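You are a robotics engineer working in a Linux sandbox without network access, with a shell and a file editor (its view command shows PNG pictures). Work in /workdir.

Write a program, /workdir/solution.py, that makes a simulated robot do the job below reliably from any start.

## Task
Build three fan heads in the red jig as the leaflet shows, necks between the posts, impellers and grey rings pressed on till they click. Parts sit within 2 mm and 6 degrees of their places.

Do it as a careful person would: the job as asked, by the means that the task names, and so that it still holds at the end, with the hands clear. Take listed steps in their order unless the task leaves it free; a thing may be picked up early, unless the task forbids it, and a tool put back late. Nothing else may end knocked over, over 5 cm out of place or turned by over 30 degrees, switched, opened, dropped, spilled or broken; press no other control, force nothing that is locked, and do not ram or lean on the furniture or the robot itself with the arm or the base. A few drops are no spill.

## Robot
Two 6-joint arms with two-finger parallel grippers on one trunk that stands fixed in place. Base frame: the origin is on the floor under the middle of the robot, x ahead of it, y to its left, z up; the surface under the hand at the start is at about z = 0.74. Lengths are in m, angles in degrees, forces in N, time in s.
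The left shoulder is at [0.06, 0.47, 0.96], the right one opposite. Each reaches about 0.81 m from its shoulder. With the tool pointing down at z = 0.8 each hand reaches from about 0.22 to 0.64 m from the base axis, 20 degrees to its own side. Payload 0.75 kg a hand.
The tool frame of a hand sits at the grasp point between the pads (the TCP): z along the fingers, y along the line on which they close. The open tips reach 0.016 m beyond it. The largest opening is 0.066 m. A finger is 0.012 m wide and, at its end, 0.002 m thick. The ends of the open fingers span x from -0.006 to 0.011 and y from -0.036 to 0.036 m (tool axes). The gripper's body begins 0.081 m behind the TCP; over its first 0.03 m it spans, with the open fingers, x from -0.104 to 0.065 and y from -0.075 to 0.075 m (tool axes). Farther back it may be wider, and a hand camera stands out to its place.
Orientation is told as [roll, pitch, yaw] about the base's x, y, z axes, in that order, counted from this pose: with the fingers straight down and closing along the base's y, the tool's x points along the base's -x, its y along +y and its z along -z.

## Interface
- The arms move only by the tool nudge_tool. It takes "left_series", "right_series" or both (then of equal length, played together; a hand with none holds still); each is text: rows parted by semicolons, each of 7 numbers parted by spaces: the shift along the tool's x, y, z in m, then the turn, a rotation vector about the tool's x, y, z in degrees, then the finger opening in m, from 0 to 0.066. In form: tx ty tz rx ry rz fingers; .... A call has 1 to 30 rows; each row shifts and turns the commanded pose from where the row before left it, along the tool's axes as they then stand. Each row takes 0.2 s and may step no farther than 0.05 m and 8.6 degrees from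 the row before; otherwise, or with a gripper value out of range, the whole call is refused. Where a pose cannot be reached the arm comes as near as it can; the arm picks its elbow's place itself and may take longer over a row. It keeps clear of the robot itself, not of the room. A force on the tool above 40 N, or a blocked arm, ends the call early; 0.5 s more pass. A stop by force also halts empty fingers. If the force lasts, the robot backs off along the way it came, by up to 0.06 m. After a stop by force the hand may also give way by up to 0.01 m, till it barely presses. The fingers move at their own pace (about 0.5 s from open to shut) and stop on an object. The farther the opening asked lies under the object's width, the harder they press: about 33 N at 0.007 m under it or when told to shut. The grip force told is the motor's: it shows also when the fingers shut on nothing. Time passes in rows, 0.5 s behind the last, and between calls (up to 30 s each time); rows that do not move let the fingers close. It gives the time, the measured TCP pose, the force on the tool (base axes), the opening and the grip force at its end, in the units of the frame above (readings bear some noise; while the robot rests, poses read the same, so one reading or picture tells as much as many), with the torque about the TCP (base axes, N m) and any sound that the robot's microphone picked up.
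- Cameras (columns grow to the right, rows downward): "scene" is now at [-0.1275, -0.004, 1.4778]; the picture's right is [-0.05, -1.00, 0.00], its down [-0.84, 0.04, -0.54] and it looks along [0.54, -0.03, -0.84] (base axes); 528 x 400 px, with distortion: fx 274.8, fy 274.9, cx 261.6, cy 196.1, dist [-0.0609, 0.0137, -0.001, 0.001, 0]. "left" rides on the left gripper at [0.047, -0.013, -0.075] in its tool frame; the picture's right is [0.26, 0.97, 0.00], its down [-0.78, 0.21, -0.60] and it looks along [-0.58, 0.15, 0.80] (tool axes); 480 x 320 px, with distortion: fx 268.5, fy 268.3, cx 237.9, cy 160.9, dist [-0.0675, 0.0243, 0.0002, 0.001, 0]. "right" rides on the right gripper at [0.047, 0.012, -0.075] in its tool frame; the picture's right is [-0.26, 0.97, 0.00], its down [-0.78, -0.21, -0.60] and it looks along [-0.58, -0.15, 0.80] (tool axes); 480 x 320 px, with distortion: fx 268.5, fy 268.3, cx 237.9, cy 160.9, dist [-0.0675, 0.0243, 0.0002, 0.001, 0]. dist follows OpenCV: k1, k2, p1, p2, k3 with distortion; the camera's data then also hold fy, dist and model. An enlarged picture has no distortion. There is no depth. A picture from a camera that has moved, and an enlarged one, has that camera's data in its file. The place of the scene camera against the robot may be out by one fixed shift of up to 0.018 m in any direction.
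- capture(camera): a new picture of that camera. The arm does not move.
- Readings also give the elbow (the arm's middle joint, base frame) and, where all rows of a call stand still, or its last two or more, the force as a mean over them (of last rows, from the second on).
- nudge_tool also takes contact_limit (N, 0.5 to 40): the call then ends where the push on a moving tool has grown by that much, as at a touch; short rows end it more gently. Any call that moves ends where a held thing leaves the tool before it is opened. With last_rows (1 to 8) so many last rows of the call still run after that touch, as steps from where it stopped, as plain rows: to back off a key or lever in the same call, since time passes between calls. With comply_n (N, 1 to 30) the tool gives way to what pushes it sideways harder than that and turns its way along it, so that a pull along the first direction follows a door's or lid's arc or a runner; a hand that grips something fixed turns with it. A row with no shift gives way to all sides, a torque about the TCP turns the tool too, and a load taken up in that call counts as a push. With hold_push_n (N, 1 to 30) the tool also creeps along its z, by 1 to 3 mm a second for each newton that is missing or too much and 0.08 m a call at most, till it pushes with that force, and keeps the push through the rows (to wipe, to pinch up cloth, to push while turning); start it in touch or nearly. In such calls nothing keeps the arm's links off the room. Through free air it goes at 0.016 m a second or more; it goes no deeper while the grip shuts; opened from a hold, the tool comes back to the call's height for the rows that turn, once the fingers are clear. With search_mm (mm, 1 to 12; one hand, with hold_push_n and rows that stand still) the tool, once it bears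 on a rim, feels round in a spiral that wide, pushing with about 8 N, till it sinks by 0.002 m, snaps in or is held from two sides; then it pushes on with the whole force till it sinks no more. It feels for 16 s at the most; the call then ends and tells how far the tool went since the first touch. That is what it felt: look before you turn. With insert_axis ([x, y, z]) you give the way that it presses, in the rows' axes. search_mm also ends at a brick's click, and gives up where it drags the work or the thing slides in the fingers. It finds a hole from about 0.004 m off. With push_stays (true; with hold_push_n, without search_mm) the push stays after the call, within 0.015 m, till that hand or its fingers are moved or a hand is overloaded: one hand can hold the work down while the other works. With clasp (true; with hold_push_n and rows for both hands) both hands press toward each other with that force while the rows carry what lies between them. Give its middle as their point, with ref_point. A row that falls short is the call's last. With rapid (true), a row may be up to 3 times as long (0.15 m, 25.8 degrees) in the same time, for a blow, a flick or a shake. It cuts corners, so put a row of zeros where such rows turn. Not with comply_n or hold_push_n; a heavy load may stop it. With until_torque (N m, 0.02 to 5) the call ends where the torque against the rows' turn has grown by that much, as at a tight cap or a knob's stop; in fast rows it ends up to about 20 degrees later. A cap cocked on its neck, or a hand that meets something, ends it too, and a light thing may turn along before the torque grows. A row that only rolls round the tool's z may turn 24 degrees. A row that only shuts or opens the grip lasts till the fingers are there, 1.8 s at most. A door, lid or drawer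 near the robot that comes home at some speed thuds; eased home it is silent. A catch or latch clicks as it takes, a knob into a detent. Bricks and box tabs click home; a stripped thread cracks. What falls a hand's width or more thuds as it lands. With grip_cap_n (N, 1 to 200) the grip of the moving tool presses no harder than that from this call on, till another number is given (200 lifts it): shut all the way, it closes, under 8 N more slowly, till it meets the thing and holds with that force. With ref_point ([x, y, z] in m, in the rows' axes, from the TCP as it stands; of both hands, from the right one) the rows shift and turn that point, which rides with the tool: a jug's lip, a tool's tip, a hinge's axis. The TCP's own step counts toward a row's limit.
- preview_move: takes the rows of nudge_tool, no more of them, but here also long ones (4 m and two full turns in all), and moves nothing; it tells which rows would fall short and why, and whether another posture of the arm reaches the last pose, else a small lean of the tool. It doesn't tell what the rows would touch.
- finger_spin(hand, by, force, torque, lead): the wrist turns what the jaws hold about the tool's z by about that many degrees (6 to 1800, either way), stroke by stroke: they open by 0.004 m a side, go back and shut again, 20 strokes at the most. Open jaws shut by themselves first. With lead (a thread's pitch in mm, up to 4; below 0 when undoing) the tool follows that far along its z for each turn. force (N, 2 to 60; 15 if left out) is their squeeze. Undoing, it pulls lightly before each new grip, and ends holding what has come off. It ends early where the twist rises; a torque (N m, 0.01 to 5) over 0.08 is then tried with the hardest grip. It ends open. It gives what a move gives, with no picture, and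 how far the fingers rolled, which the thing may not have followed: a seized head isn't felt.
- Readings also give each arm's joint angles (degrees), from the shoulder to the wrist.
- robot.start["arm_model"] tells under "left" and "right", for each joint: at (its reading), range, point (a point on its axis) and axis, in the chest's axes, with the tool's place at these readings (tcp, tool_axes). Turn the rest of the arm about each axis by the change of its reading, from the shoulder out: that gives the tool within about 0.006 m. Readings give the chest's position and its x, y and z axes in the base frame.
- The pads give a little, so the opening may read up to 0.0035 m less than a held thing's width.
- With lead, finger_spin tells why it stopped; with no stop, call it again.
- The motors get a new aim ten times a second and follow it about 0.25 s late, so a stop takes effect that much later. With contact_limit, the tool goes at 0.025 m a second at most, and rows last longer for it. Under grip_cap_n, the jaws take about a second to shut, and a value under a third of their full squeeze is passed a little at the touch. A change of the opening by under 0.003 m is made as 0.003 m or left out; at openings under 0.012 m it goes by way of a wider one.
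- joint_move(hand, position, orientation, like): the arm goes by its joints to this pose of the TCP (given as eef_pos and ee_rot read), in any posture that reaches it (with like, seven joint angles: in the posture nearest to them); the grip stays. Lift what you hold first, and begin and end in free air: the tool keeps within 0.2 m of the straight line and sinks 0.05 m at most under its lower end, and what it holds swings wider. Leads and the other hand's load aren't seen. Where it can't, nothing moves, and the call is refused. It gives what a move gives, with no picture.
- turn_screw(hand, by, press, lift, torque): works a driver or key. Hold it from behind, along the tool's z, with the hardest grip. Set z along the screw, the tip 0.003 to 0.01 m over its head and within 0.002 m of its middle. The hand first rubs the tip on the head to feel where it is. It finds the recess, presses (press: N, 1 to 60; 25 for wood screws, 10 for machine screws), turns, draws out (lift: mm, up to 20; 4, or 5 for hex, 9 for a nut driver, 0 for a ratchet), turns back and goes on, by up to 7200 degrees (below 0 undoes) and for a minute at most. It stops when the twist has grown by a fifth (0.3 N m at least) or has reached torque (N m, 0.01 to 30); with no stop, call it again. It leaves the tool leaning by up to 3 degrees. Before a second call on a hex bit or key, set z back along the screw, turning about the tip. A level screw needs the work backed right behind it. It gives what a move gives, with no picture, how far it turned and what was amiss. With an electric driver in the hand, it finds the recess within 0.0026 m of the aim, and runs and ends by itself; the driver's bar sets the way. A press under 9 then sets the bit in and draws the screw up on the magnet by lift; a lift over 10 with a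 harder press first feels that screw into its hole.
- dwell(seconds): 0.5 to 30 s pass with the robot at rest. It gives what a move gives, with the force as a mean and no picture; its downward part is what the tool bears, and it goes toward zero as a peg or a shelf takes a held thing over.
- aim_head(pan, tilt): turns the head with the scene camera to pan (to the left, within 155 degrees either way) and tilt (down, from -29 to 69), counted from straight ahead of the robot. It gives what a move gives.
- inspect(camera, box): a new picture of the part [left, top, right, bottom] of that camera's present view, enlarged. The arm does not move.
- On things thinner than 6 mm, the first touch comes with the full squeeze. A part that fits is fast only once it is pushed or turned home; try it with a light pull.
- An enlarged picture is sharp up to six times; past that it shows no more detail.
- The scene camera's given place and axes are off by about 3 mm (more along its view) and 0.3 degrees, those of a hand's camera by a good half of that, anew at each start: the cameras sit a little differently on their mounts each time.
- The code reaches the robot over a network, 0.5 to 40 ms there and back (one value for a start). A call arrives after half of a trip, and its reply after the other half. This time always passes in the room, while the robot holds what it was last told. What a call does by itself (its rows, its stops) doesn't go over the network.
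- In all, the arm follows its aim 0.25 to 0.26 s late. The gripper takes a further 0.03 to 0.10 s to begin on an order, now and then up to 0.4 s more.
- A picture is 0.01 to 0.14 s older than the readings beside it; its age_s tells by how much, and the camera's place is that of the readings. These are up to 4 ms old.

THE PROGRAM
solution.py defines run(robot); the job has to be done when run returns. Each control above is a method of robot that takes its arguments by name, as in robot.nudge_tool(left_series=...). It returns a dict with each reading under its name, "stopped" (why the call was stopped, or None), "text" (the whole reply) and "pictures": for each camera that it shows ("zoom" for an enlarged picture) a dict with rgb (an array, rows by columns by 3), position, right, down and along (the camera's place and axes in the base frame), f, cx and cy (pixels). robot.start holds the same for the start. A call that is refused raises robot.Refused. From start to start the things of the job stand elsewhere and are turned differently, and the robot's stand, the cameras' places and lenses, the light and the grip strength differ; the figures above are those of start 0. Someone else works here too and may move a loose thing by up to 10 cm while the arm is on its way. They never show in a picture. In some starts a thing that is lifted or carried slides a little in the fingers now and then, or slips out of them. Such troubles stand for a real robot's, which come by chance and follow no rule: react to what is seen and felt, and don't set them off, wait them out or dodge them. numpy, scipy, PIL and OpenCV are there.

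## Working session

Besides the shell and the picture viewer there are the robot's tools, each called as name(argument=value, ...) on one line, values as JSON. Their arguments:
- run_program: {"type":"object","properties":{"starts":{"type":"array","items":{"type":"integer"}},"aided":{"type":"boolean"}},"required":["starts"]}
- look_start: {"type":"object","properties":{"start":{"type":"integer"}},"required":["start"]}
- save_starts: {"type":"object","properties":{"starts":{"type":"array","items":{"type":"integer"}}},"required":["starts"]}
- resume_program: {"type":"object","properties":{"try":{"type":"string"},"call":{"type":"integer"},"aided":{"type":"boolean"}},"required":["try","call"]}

Start 0 reads:
t: 0.0
left_eef_pos: [0.331, 0.1236, 1.0485]
left_ee_rot: [1.0, 0.8, -0.3]
left_wrist_force: [-0.3, -0.8, -0.1]
left_torque: [-0.02, -0.02, -0.02]
left_width: 0.066
left_gripper_force: 0.0
left_joint angles: [51.9, 17.1, 0.0, 69.4, 0.1, 94.9, 51.6]
left_elbow: [0.1491, 0.3559, 1.2289]
right_eef_pos: [0.313, -0.164, 1.0395]
right_ee_rot: [-0.9, 0.8, 0.2]
right_wrist_force: [-0.3, -0.4, -0.1]
right_torque: [-0.03, 0.02, 0.0]
right_width: 0.066
right_gripper_force: 0.0
right_joint angles: [50.4, 8.1, 0.0, 83.7, 0.1, 89.4, 50.1]
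right_elbow: [0.125, -0.392, 1.2491]
chest position: [0.0, 0.0001, 0.96]
chest axes: [[1.0, 0.0, 0.0], [0.0, 1.0, 0.0], [0.0, 0.0, 1.0]]
head pan, tilt: [-2.9, 57.1]
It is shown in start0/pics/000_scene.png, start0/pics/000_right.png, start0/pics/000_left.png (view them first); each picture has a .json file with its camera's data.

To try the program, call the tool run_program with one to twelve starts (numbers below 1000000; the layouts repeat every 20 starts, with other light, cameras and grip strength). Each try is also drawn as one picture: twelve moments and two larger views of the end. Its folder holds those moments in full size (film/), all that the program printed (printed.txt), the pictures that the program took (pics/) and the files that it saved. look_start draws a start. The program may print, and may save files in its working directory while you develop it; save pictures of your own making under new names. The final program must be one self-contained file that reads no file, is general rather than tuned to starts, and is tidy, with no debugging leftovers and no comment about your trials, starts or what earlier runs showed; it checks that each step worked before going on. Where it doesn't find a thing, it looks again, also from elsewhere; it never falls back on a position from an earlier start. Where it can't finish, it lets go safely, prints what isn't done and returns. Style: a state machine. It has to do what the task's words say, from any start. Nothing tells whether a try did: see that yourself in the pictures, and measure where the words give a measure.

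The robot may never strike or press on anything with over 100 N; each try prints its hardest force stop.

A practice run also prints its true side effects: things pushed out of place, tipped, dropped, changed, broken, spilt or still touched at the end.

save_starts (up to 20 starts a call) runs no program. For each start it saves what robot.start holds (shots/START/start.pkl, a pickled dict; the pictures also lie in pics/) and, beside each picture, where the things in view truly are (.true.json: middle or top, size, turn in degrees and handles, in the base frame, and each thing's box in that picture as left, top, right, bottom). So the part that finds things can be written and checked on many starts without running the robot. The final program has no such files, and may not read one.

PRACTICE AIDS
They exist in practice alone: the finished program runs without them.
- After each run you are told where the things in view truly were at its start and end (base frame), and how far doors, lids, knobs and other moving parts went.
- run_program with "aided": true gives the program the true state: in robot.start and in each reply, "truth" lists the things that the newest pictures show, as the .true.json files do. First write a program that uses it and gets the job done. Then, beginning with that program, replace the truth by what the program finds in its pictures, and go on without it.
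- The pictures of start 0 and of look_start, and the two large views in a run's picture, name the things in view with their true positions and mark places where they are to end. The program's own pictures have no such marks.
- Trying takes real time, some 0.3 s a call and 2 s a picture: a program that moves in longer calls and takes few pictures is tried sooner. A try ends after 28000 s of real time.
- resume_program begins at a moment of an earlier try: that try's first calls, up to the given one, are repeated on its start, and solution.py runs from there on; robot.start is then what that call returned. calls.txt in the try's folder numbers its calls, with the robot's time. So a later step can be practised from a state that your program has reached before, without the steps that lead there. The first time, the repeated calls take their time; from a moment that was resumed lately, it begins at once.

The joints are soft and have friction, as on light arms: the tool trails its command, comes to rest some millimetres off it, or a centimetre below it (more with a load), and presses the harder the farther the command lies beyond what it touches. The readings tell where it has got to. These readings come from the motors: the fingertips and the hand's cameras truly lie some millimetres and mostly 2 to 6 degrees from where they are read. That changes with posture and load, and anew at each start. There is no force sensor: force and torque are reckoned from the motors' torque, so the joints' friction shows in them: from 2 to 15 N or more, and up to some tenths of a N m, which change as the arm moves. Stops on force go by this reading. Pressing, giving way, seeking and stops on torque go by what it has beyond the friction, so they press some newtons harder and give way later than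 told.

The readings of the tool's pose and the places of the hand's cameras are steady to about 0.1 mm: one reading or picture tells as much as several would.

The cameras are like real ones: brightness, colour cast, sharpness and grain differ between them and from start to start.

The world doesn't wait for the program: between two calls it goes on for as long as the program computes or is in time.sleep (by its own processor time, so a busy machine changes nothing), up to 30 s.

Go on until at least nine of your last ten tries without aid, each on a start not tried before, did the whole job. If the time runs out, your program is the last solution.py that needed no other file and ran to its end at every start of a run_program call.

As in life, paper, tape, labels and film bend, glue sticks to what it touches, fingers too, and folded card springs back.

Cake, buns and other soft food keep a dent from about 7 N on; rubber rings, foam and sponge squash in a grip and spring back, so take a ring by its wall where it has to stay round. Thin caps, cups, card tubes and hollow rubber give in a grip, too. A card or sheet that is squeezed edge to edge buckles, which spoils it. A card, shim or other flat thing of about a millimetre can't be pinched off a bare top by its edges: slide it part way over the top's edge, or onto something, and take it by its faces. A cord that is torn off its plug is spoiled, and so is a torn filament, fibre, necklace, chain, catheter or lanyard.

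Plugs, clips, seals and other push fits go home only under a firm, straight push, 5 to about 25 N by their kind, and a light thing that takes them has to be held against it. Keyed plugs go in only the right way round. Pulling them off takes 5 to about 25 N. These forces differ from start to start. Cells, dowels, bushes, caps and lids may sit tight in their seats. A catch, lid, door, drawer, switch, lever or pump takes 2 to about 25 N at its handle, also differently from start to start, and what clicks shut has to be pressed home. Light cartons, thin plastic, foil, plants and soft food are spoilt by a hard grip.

```bash
cd /workdir; ls -laR . | head -50; cat start0/pics/*.json; nproc; free -g; python3 -c "import numpy, scipy, cv2; print(numpy.__version__, scipy.__version__, cv2.__version__)"; pip list 2>/dev/null
```

```text
.:
total 16
drwxr-xr-x  4 agent agent 4096 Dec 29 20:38 .
drwxr-xr-x 22 root  root  4096 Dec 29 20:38 ..
drwxr-xr-x  2 agent agent 4096 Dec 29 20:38 pics
drwxr-xr-x  3 agent agent 4096 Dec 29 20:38 start0

./pics:
total 8
drwxr-xr-x 2 agent agent 4096 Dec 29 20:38 .
drwxr-xr-x 4 agent agent 4096 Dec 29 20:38 ..

./start0:
total 12
drwxr-xr-x 3 agent agent 4096 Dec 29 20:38 .
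drwxr-xr-x 4 agent agent 4096 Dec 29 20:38 ..
drwxr-xr-x 2 agent agent 4096 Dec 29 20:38 pics

./start0/pics:
total 752
drwxr-xr-x 2 agent agent   4096 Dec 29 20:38 .
drwxr-xr-x 3 agent agent   4096 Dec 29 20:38 ..
-rw-r--r-- 1 agent agent    275 Jan  1  1970 000_left.json
-rw-r--r-- 1 agent agent 214020 Jan  1  1970 000_left.png
-rw-r--r-- 1 agent agent    277 Jan  1  1970 000_right.json
-rw-r--r-- 1 agent agent 216102 Jan  1  1970 000_right.png
-rw-r--r-- 1 agent agent    276 Jan  1  1970 000_scene.json
-rw-r--r-- 1 agent agent 314436 Jan  1  1970 000_scene.png
{"position": [0.2863, 0.1099, 1.1246], "right": [-0.2523, 0.9674, 0.0201], "down": [0.7851, 0.1926, 0.5887], "along": [0.5656, 0.1643, -0.8081], "f": 268.5, "cx": 237.9, "cy": 160.9, "fy": 268.3, "dist": [-0.0675, 0.0243, 0.0002, 0.001, 0], "model": "radial", "age_s": 0.025}{"position": [0.2665, -0.1508, 1.1146], "right": [0.251, 0.9678, -0.0185], "down": [0.7849, -0.1923, 0.5891], "along": [0.5666, -0.1624, -0.8078], "f": 268.5, "cx": 237.9, "cy": 160.9, "fy": 268.3, "dist": [-0.0675, 0.0243, 0.0002, 0.001, 0], "model": "radial", "age_s": 0.051}{"position": [-0.1275, -0.004, 1.4778], "right": [-0.0507, -0.9987, 0.0], "down": [-0.8389, 0.0425, -0.5427], "along": [0.542, -0.0275, -0.8399], "f": 274.8, "cx": 261.6, "cy": 196.1, "fy": 274.9, "dist": [-0.0609, 0.0137, -0.001, 0.001, 0], "model": "radial", "age_s": 0.049}2
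               total        used        free      shared  buff/cache   available
Mem:               3           0           3           0           0           3
Swap:              0           0           0
2.3.5 1.16.1 4.12.0
```

View /workdir/start0/pics/000_scene.png

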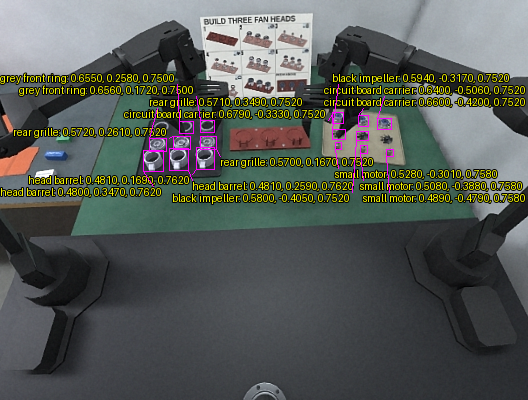

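View /workdir/start0/pics/000_right.png

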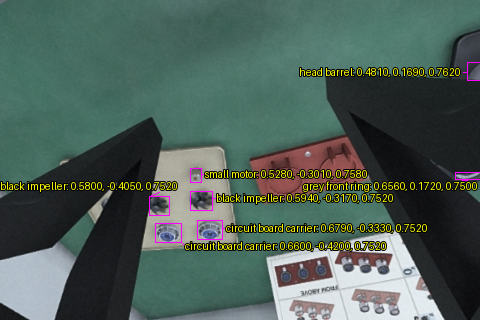

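View /workdir/start0/pics/000_left.png

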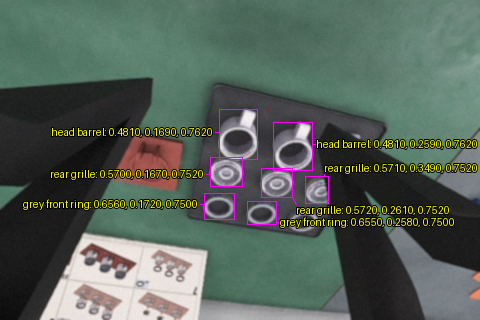

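save_starts(starts=[0,1,2,3,4,5,6,7,8,9,10,11,12,13,14,15,16,17,18,19])

```text
shots/0: start.pkl, pics/000_scene.true.json, pics/000_right.true.json, pics/000_left.true.json
shots/1: start.pkl, pics/000_scene.true.json, pics/000_right.true.json, pics/000_left.true.json
shots/2: start.pkl, pics/000_scene.true.json, pics/000_right.true.json, pics/000_left.true.json
shots/3: start.pkl, pics/000_scene.true.json, pics/000_right.true.json, pics/000_left.true.json
shots/4: start.pkl, pics/000_scene.true.json, pics/000_right.true.json, pics/000_left.true.json
shots/5: start.pkl, pics/000_scene.true.json, pics/000_right.true.json, pics/000_left.true.json
shots/6: start.pkl, pics/000_scene.true.json, pics/000_right.true.json, pics/000_left.true.json
shots/7: start.pkl, pics/000_scene.true.json, pics/000_right.true.json, pics/000_left.true.json
shots/8: start.pkl, pics/000_scene.true.json, pics/000_right.true.json, pics/000_left.true.json
shots/9: start.pkl, pics/000_scene.true.json, pics/000_right.true.json, pics/000_left.true.json
shots/10: start.pkl, pics/000_scene.true.json, pics/000_right.true.json, pics/000_left.true.json
shots/11: start.pkl, pics/000_scene.true.json, pics/000_right.true.json, pics/000_left.true.json
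shots/12: start.pkl, pics/000_scene.true.json, pics/000_right.true.json, pics/000_left.true.json
shots/13: start.pkl, pics/000_scene.true.json, pics/000_right.true.json, pics/000_left.true.json
shots/14: start.pkl, pics/000_scene.true.json, pics/000_right.true.json, pics/000_left.true.json
shots/15: start.pkl, pics/000_scene.true.json, pics/000_right.true.json, pics/000_left.true.json
shots/16: start.pkl, pics/000_scene.true.json, pics/000_right.true.json, pics/000_left.true.json
shots/17: start.pkl, pics/000_scene.true.json, pics/000_right.true.json, pics/000_left.true.json
shots/18: start.pkl, pics/000_scene.true.json, pics/000_right.true.json, pics/000_left.true.json
shots/19: start.pkl, pics/000_scene.true.json, pics/000_right.true.json, pics/000_left.true.json
```

```bash
cd /workdir; cat > solution.py <<'EOF'
import pickle, numpy as np
from PIL import Image
def run(robot):
    s = robot.start
    for k,v in s.items():
        if k!='pictures': print(k, v)
    def z(name, cam, box):
        r = robot.inspect(camera=cam, box=box)
        p = r['pictures']['zoom']
        print(name, {k:(v if k!='rgb' else v.shape) for k,v in p.items()})
        print(r['text'])
        Image.fromarray(p['rgb']).save(name+'.png')
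    z('leaf', 'scene', [195,5,320,105])
    z('leaf1', 'scene', [198,10,260,60])
    z('leaf2', 'scene', [255,10,317,60])
    z('leaf3', 'scene', [198,50,260,100])
    z('leaf4', 'scene', [255,50,317,100])
    z('jig', 'scene', [222,105,322,175])
    z('trayl', 'scene', [130,105,230,185])
    z('trayr', 'scene', [315,100,415,180])
EOF
```

```text
(no output)
```

run_program(starts=[0], aided=true)

```text
start 0: the program ran to its end; ended at 1 s after 8 calls; force stops 0; side effects: none; picture: runs/002_start0/film.png
truly, at the start (base frame, m): rear grille middle [0.57, 0.167, 0.752], turned -80.0 degrees; small motor middle [0.528, -0.301, 0.758], turned 22.0 degrees; head barrel middle [0.481, 0.169, 0.762], turned -97.0 degrees; circuit board carrier middle [0.679, -0.333, 0.752], turned 156.0 degrees; rear grille middle [0.572, 0.261, 0.752], turned -57.0 degrees; small motor middle [0.508, -0.388, 0.758], turned 31.0 degrees; head barrel middle [0.481, 0.259, 0.762], turned -91.0 degrees; circuit board carrier middle [0.66, -0.42, 0.752], turned -26.0 degrees; rear grille middle [0.571, 0.349, 0.752], turned 111.0 degrees; small motor middle [0.489, -0.479, 0.758], turned -77.0 degrees; head barrel middle [0.48, 0.347, 0.762], turned -85.0 degrees; circuit board carrier middle [0.64, -0.506, 0.752], turned -79.0 degrees; black impeller middle [0.594, -0.317, 0.752], turned 83.0 degrees; grey front ring middle [0.656, 0.172, 0.75], turned -120.0 degrees; black impeller middle [0.58, -0.405, 0.752], turned 151.0 degrees; grey front ring middle [0.655, 0.258, 0.75], turned -95.0 degrees
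truly, at the end (base frame, m): rear grille middle [0.57, 0.167, 0.752], turned -80.0 degrees; small motor middle [0.528, -0.301, 0.758], turned 22.0 degrees; head barrel middle [0.481, 0.169, 0.762], turned -97.0 degrees; circuit board carrier middle [0.679, -0.333, 0.752], turned 156.0 degrees; rear grille middle [0.572, 0.261, 0.752], turned -57.0 degrees; small motor middle [0.508, -0.388, 0.758], turned 31.0 degrees; head barrel middle [0.481, 0.259, 0.762], turned -91.0 degrees; circuit board carrier middle [0.66, -0.42, 0.752], turned -26.0 degrees; rear grille middle [0.571, 0.349, 0.752], turned 111.0 degrees; small motor middle [0.489, -0.479, 0.758], turned -77.0 degrees; head barrel middle [0.48, 0.347, 0.762], turned -85.0 degrees; circuit board carrier middle [0.64, -0.506, 0.752], turned -79.0 degrees; black impeller middle [0.594, -0.317, 0.752], turned 83.0 degrees; grey front ring middle [0.656, 0.172, 0.75], turned -120.0 degrees; black impeller middle [0.58, -0.405, 0.752], turned 151.0 degrees; grey front ring middle [0.655, 0.258, 0.75], turned -95.0 degrees
]}}
leaf {'position': array([-0.1275, -0.004 ,  1.4778]), 'right': array([-0.0507, -0.9987,  0.    ]), 'down': array([-0.8389,  0.0425, -0.5427]), 'along': array([ 0.542 , -0.0275, -0.8399]), 'f': 1043.3, 'cx': 280.8, 'cy': 746.6, 'age_s': 0.046, 'rgb': (399, 528, 3)}
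3.80 times; it has an f, cx and cy of its own
leaf1 {'position': array([-0.1275, -0.004 ,  1.4778]), 'right': array([-0.0506, -0.9987,  0.    ]), 'down': array([-0.8389,  0.0425, -0.5427]), 'along': array([ 0.542 , -0.0275, -0.8399]), 'f': 2053.6, 'cx': 515.4, 'cy': 1429.1, 'age_s': 0.042, 'rgb': (399, 528, 3)}
7.47 times; it has an f, cx and cy of its own
leaf2 {'position': array([-0.1275, -0.004 ,  1.4778]), 'right': array([-0.0507, -0.9987,  0.    ]), 'down': array([-0.8389,  0.0426, -0.5427]), 'along': array([ 0.542 , -0.0275, -0.8399]), 'f': 2067.3, 'cx': 76.7, 'cy': 1436.0, 'age_s': 0.024, 'rgb': (399, 528, 3)}
7.52 times; it has an f, cx and cy of its own
leaf3 {'position': array([-0.1275, -0.004 ,  1.4778]), 'right': array([-0.0507, -0.9987,  0.    ]), 'down': array([-0.8389,  0.0425, -0.5427]), 'along': array([ 0.542 , -0.0275, -0.8399]), 'f': 2106.2, 'cx': 518.8, 'cy': 1140.3, 'age_s': 0.031, 'rgb': (399, 528, 3)}
7.66 times; it has an f, cx and cy of its own
leaf4 {'position': array([-0.1275, -0.004 ,  1.4778]), 'right': array([-0.0507, -0.9987,  0.    ]), 'down': array([-0.8389,  0.0425, -0.5427]), 'along': array([ 0.542 , -0.0275, -0.8399]), 'f': 2117.1, 'cx': 73.2, 'cy': 1144.0, 'age_s': 0.027, 'rgb': (399, 528, 3)}
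7.70 times; it has an f, cx and cy of its own
jig {'position': array([-0.1275, -0.004 ,  1.4778]), 'right': array([-0.0507, -0.9987,  0.    ]), 'down': array([-0.8389,  0.0425, -0.5427]), 'along': array([ 0.542 , -0.0275, -0.8399]), 'f': 1440.8, 'cx': 209.0, 'cy': 495.5, 'age_s': 0.033, 'rgb': (399, 528, 3)}
5.24 times; it has an f, cx and cy of its own
trayl {'position': array([-0.1275, -0.004 ,  1.4778]), 'right': array([-0.0507, -0.9987,  0.    ]), 'down': array([-0.8389,  0.0425, -0.5427]), 'along': array([ 0.542 , -0.0275, -0.8399]), 'f': 1342.2, 'cx': 669.2, 'cy': 453.5, 'age_s': 0.049, 'rgb': (399, 528, 3)}
4.88 times; it has an f, cx and cy of its own
trayr {'position': array([-0.1275, -0.004 ,  1.4778]), 'right': array([-0.0507, -0.9987,  0.    ]), 'down': array([-0.8389,  0.0425, -0.5427]), 'along': array([ 0.542 , -0.0275, -0.8399]), 'f': 1336.3, 'cx': -247.7, 'cy': 477.5, 'age_s': 0.022, 'rgb': (399, 528, 3)}
4.86 times; it has an f, cx and cy of its own
```

```bash
cd /workdir; ls -R runs | head -50; cat runs/002_start0/printed.txt | head -c 9000; cat shots/0/pics/000_scene.true.json
```

```text
runs:
002_start0

runs/002_start0:
calls.txt
film
film.png
jig.png
leaf.png
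leaf1.png
leaf2.png
leaf3.png
leaf4.png
pics
printed.txt
solution.py
trayl.png
trayr.png

runs/002_start0/film:
00_0s.png
01_0s.png
02_0s.png
03_0s.png
04_0s.png
05_0s.png
06_1s.png
07_1s.png
08_1s.png
09_1s.png
10_1s.png
11_1s.png

runs/002_start0/pics:
000_left.json
000_left.png
000_right.json
000_right.png
000_scene.json
000_scene.png
001_zoom.json
001_zoom.png
002_zoom.json
002_zoom.png
003_zoom.json
003_zoom.png
004_zoom.json
004_zoom.png
005_zoom.json
005_zoom.png
stopped None
text t: 0.0
left_eef_pos: [0.331, 0.1236, 1.0485]
left_ee_rot: [1.0, 0.8, -0.3]
left_wrist_force: [-0.3, -0.8, -0.1]
left_torque: [-0.02, -0.02, -0.02]
left_width: 0.066
left_gripper_force: 0.0
left_joint angles: [51.9, 17.1, 0.0, 69.4, 0.1, 94.9, 51.6]
left_elbow: [0.1491, 0.3559, 1.2289]
right_eef_pos: [0.313, -0.164, 1.0395]
right_ee_rot: [-0.9, 0.8, 0.2]
right_wrist_force: [-0.3, -0.4, -0.1]
right_torque: [-0.03, 0.02, 0.0]
right_width: 0.066
right_gripper_force: 0.0
right_joint angles: [50.4, 8.1, 0.0, 83.7, 0.1, 89.4, 50.1]
right_elbow: [0.125, -0.392, 1.2491]
chest position: [0.0, 0.0001, 0.96]
chest axes: [[1.0, 0.0, 0.0], [0.0, 1.0, 0.0], [0.0, 0.0, 1.0]]
head pan, tilt: [-2.9, 57.1]
t 0.0
left_eef_pos [0.331, 0.1236, 1.0485]
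left_ee_rot [1.0, 0.8, -0.3]
left_wrist_force [-0.3, -0.8, -0.1]
left_torque [-0.02, -0.02, -0.02]
left_width 0.066
left_gripper_force 0.0
left_joint angles [51.9, 17.1, 0.0, 69.4, 0.1, 94.9, 51.6]
left_elbow [0.1491, 0.3559, 1.2289]
right_eef_pos [0.313, -0.164, 1.0395]
right_ee_rot [-0.9, 0.8, 0.2]
right_wrist_force [-0.3, -0.4, -0.1]
right_torque [-0.03, 0.02, 0.0]
right_width 0.066
right_gripper_force 0.0
right_joint angles [50.4, 8.1, 0.0, 83.7, 0.1, 89.4, 50.1]
right_elbow [0.125, -0.392, 1.2491]
chest position [0.0, 0.0001, 0.96]
chest axes [[1.0, 0.0, 0.0], [0.0, 1.0, 0.0], [0.0, 0.0, 1.0]]
head pan, tilt [-2.9, 57.1]
truth [{'name': 'rear grille', 'centre': [0.57, 0.167, 0.752], 'size': [0.056, 0.056, 0.017], 'yaw': -80.0, 'tilt': 0, 'foot_top_z': [0.744, 0.761]}, {'name': 'small motor', 'centre': [0.528, -0.301, 0.758], 'size': [0.018, 0.018, 0.029], 'yaw': 22.0, 'tilt': 0, 'foot_top_z': [0.744, 0.773]}, {'name': 'head barrel', 'centre': [0.481, 0.169, 0.762], 'size': [0.057, 0.079, 0.036], 'yaw': -97.0, 'tilt': 0, 'foot_top_z': [0.744, 0.78]}, {'name': 'circuit board carrier', 'centre': [0.679, -0.333, 0.752], 'size': [0.05, 0.05, 0.017], 'yaw': 156.0, 'tilt': 0, 'foot_top_z': [0.744, 0.761]}, {'name': 'rear grille', 'centre': [0.572, 0.261, 0.752], 'size': [0.056, 0.056, 0.017], 'yaw': -57.0, 'tilt': 0, 'foot_top_z': [0.744, 0.761]}, {'name': 'small motor', 'centre': [0.508, -0.388, 0.758], 'size': [0.018, 0.018, 0.029], 'yaw': 31.0, 'tilt': 0, 'foot_top_z': [0.744, 0.773]}, {'name': 'head barrel', 'centre': [0.481, 0.259, 0.762], 'size': [0.057, 0.079, 0.036], 'yaw': -91.0, 'tilt': 0, 'foot_top_z': [0.744, 0.78]}, {'name': 'circuit board carrier', 'centre': [0.66, -0.42, 0.752], 'size': [0.05, 0.05, 0.017], 'yaw': -26.0, 'tilt': 0, 'foot_top_z': [0.744, 0.761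]}, {'name': 'rear grille', 'centre': [0.571, 0.349, 0.752], 'size': [0.056, 0.056, 0.017], 'yaw': 111.0, 'tilt': 0, 'foot_top_z': [0.744, 0.761]}, {'name': 'small motor', 'centre': [0.489, -0.479, 0.758], 'size': [0.018, 0.018, 0.029], 'yaw': -77.0, 'tilt': 0, 'foot_top_z': [0.744, 0.773]}, {'name': 'head barrel', 'centre': [0.48, 0.347, 0.762], 'size': [0.057, 0.079, 0.036], 'yaw': -85.0, 'tilt': 0, 'foot_top_z': [0.744, 0.78]}, {'name': 'circuit board carrier', 'centre': [0.64, -0.506, 0.752], 'size': [0.05, 0.05, 0.017], 'yaw': -79.0, 'tilt': 0, 'foot_top_z': [0.744, 0.761]}, {'name': 'black impeller', 'centre': [0.594, -0.317, 0.752], 'size': [0.044, 0.044, 0.016], 'yaw': 83.0, 'tilt': 0, 'foot_top_z': [0.744, 0.76]}, {'name': 'grey front ring', 'centre': [0.656, 0.172, 0.75], 'size': [0.057, 0.057, 0.012], 'yaw': -120.0, 'tilt': 0, 'foot_top_z': [0.744, 0.756]}, {'name': 'black impeller', 'centre': [0.58, -0.405, 0.752], 'size': [0.044, 0.044, 0.016], 'yaw': 151.0, 'tilt': 0, 'foot_top_z': [0.744, 0.76]}, {'name': 'grey front ring', 'centre': [0.655, 0.258, 0.75], 'size': [0.057, 0.057, 0.012], 'yaw': -95.0, 'tilt': 0, 'foot_top_z': [0.744, 0.756]}]
arm_model {'left': {'at': [51.94, 17.07, 0.0, 69.36, 0.08, 94.89, 51.63], 'range': [[-175.0, 175.0], [-104.0, 70.0], [0.0, 0.0], [2.0, 178.0], [-175.0, 175.0], [-105.0, 126.0], [-175.0, 175.0]], 'point': [[0.06, 0.47, -0.048], [0.06, 0.47, 0.0], [0.06, 0.47, 0.0], [0.1494, 0.3558, 0.2693], [0.2725, 0.1987, 0.2818], [0.334, 0.1201, 0.288], [0.3324, 0.1219, 0.1833]], 'axis': [[0.0, 0.0, -1.0], [0.7873, 0.6165, 0.0], [0.0, 0.0, 0.0], [0.7873, 0.6165, 0.0], [-0.6153, 0.7858, -0.0623], [0.7874, 0.6165, -0.0014], [0.0153, -0.0173, 0.9997]], 'slides': [False, False, False, False, False, False, False], 'tcp': [0.331, 0.1236, 0.0883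], 'tool_axes': [[-0.9999, 0.0045, 0.0146], [0.0048, 0.9998, 0.0172], [-0.0145, 0.0173, -0.9997]]}, 'right': {'at': [50.41, 8.12, 0.0, 83.66, 0.07, 89.41, 50.12], 'range': [[-175.0, 175.0], [-104.0, 70.0], [0.0, 0.0], [2.0, 178.0], [-175.0, 175.0], [-105.0, 126.0], [-175.0, 175.0]], 'point': [[0.06, -0.47, -0.0481], [0.06, -0.47, 0.0], [0.06, -0.47, 0.0], [0.1246, -0.3919, 0.2886], [0.252, -0.2379, 0.2824], [0.3157, -0.1609, 0.2793], [0.3142, -0.1625, 0.1746]], 'axis': [[0.0, 0.0, 1.0], [-0.7706, 0.6373, 0.0], [0.0, 0.0, 0.0], [-0.7706, 0.6373, 0.0], [0.637, 0.7702, -0.031], [-0.7706, 0.6374, 0.0012], [-0.0141, -0.0151, -0.9998]], 'slides': [False, False, False, False, False, False, False], 'tcp': [0.3129, -0.1639, 0.0796], 'tool_axes': [[-0.9999, -0.0041, 0.0134], [-0.0043, 0.9999, -0.0151], [-0.0133, -0.0151, -0.9998]]}}
leaf {'position': array([-0.1275, -0.004 ,  1.4778]), 'right': array([-0.0507, -0.9987,  0.    ]), 'down': array([-0.8389,  0.0425, -0.5427]), 'along': array([ 0.542 , -0.0275, -0.8399]), 'f': 1043.3, 'cx': 280.8, 'cy': 746.6, 'age_s': 0.046, 'rgb': (399, 528, 3)}
3.80 times; it has an f, cx and cy of its own
leaf1 {'position': array([-0.1275, -0.004 ,  1.4778]), 'right': array([-0.0506, -0.9987,  0.    ]), 'down': array([-0.8389,  0.0425, -0.5427]), 'along': array([ 0.542 , -0.0275, -0.8399]), 'f': 2053.6, 'cx': 515.4, 'cy': 1429.1, 'age_s': 0.042, 'rgb': (399, 528, 3)}
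7.47 times; it has an f, cx and cy of its own
leaf2 {'position': array([-0.1275, -0.004 ,  1.4778]), 'right': array([-0.0507, -0.9987,  0.    ]), 'down': array([-0.8389,  0.0426, -0.5427]), 'along': array([ 0.542 , -0.0275, -0.8399]), 'f': 2067.3, 'cx': 76.7, 'cy': 1436.0, 'age_s': 0.024, 'rgb': (399, 528, 3)}
7.52 times; it has an f, cx and cy of its own
leaf3 {'position': array([-0.1275, -0.004 ,  1.4778]), 'right': array([-0.0507, -0.9987,  0.    ]), 'down': array([-0.8389,  0.0425, -0.5427]), 'along': array([ 0.542 , -0.0275, -0.8399]), 'f': 2106.2, 'cx': 518.8, 'cy': 1140.3, 'age_s': 0.031, 'rgb': (399, 528, 3)}
7.66 times; it has an f, cx and cy of its own
leaf4 {'position': array([-0.1275, -0.004 ,  1.4778]), 'right': array([-0.0507, -0.9987,  0.    ]), 'down': array([-0.8389,  0.0425, -0.5427]), 'along': array([ 0.542 , -0.0275, -0.8399]), 'f': 2117.1, 'cx': 73.2, 'cy': 1144.0, 'age_s': 0.027, 'rgb': (399, 528, 3)}
7.70 times; it has an f, cx and cy of its own
jig {'position': array([-0.1275, -0.004 ,  1.4778]), 'right': array([-0.0507, -0.9987,  0.    ]), 'down': array([-0.8389,  0.0425, -0.5427]), 'along': array([ 0.542 , -0.0275, -0.8399]), 'f': 1440.8, 'cx': 209.0, 'cy': 495.5, 'age_s': 0.033, 'rgb': (399, 528, 3)}
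5.24 times; it has an f, cx and cy of its own
trayl {'position': array([-0.1275, -0.004 ,  1.4778]), 'right': array([-0.0507, -0.9987,  0.    ]), 'down': array([-0.8389,  0.0425, -0.5427]), 'along': array([ 0.542 , -0.0275, -0.8399]), 'f': 1342.2, 'cx': 669.2, 'cy': 453.5, 'age_s': 0.049, 'rgb': (399, 528, 3)}
4.88 times; it has an f, cx and cy of its own
trayr {'position': array([-0.1275, -0.004 ,  1.4778]), 'right': array([-0.0507, -0.9987,  0.    ]), 'down': array([-0.8389,  0.0425, -0.5427]), 'along': array([ 0.542 , -0.0275, -0.8399]), 'f': 1336.3, 'cx': -247.7, 'cy': 477.5, 'age_s': 0.022, 'rgb': (399, 528, 3)}
4.86 times; it has an f, cx and cy of its own
{"time_s": 0.0, "things": [{"name": "rear grille", "centre": [0.57, 0.167, 0.752], "size": [0.056, 0.056, 0.017], "yaw": -80.0, "tilt": 0, "foot_top_z": [0.744, 0.761], "box": [200, 136, 216, 149]}, {"name": "small motor", "centre": [0.528, -0.301, 0.758], "size": [0.018, 0.018, 0.029], "yaw": 22.0, "tilt": 0, "foot_top_z": [0.744, 0.773], "box": [335, 142, 341, 149]}, {"name": "head barrel", "centre": [0.481, 0.169, 0.762], "size": [0.057, 0.079, 0.036], "yaw": -97.0, "tilt": 0, "foot_top_z": [0.744, 0.78], "box": [196, 147, 214, 169]}, {"name": "circuit board carrier", "centre": [0.679, -0.333, 0.752], "size": [0.05, 0.05, 0.017], "yaw": 156.0, "tilt": 0, "foot_top_z": [0.744, 0.761], "box": [332, 112, 343, 123]}, {"name": "rear grille", "centre": [0.572, 0.261, 0.752], "size": [0.056, 0.056, 0.017], "yaw": -57.0, "tilt": 0, "foot_top_z": [0.744, 0.761], "box": [173, 136, 190, 149]}, {"name": "small motor", "centre": [0.508, -0.388, 0.758], "size": [0.018, 0.018, 0.029], "yaw": 31.0, "tilt": 0, "foot_top_z": [0.744, 0.773], "box": [360, 145, 367, 153]}, {"name": "head barrel", "centre": [0.481, 0.259, 0.762], "size":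 [0.057, 0.079, 0.036], "yaw": -91.0, "tilt": 0, "foot_top_z": [0.744, 0.78], "box": [169, 148, 188, 170]}, {"name": "circuit board carrier", "centre": [0.66, -0.42, 0.752], "size": [0.05, 0.05, 0.017], "yaw": -26.0, "tilt": 0, "foot_top_z": [0.744, 0.761], "box": [358, 115, 368, 126]}, {"name": "rear grille", "centre": [0.571, 0.349, 0.752], "size": [0.056, 0.056, 0.017], "yaw": 111.0, "tilt": 0, "foot_top_z": [0.744, 0.761], "box": [149, 138, 166, 151]}, {"name": "small motor", "centre": [0.489, -0.479, 0.758], "size": [0.018, 0.018, 0.029], "yaw": -77.0, "tilt": 0, "foot_top_z": [0.744, 0.773], "box": [386, 149, 393, 156]}, {"name": "head barrel", "centre": [0.48, 0.347, 0.762], "size": [0.057, 0.079, 0.036], "yaw": -85.0, "tilt": 0, "foot_top_z": [0.744, 0.78], "box": [143, 150, 163, 171]}, {"name": "circuit board carrier", "centre": [0.64, -0.506, 0.752], "size": [0.05, 0.05, 0.017], "yaw": -79.0, "tilt": 0, "foot_top_z": [0.744, 0.761], "box": [377, 118, 391, 129]}, {"name": "black impeller", "centre": [0.594, -0.317, 0.752], "size": [0.044, 0.044, 0.016], "yaw": 83.0, "tilt": 0, "foot_top_z": [0.744, 0.76], "box": [332, 129, 345, 139]}, {"name": "grey front ring", "centre": [0.656, 0.172, 0.75], "size": [0.057, 0.057, 0.012], "yaw": -120.0, "tilt": 0, "foot_top_z": [0.744, 0.756], "box": [200, 120, 214, 132]}, {"name": "black impeller", "centre": [0.58, -0.405, 0.752], "size": [0.044, 0.044, 0.016], "yaw": 151.0, "tilt": 0, "foot_top_z": [0.744, 0.76], "box": [356, 131, 368, 140]}, {"name": "grey front ring", "centre": [0.655, 0.258, 0.75], "size": [0.057, 0.057, 0.012], "yaw": -95.0, "tilt": 0, "foot_top_z": [0.744, 0.756], "box": [179, 121, 193, 133]}]}
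```

View /workdir/runs/002_start0/film.png

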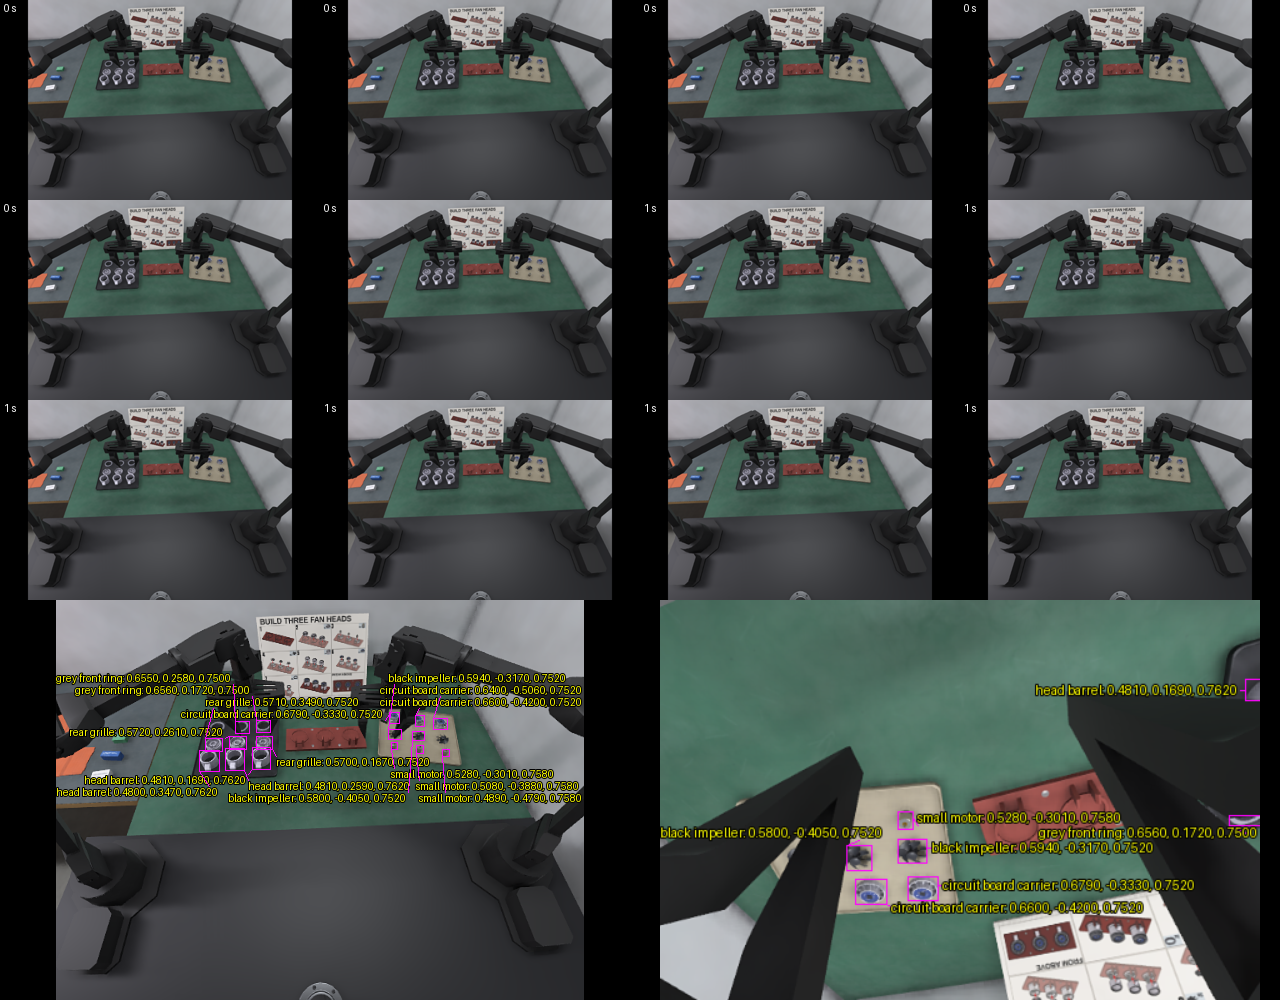

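```bash
cd /workdir/runs/002_start0; python3 -c "
from PIL import Image
ims=[Image.open(f'leaf{i}.png') for i in (1,2,3,4)]
W=Image.new('RGB',(1056,798))
for i,m in enumerate(ims): W.paste(m,((i%2)*528,(i//2)*399))
W.resize((1584,1197),Image.LANCZOS).save('/tmp/a.png')
ims=[Image.open(f'{i}.png') for i in ('leaf','jig','trayl','trayr')]
W=Image.new('RGB',(1056,798))
for i,m in enumerate(ims): W.paste(m,((i%2)*528,(i//2)*399))
W.resize((1584,1197),Image.LANCZOS).save('/tmp/b.png')
"
```

```text
(no output)
```

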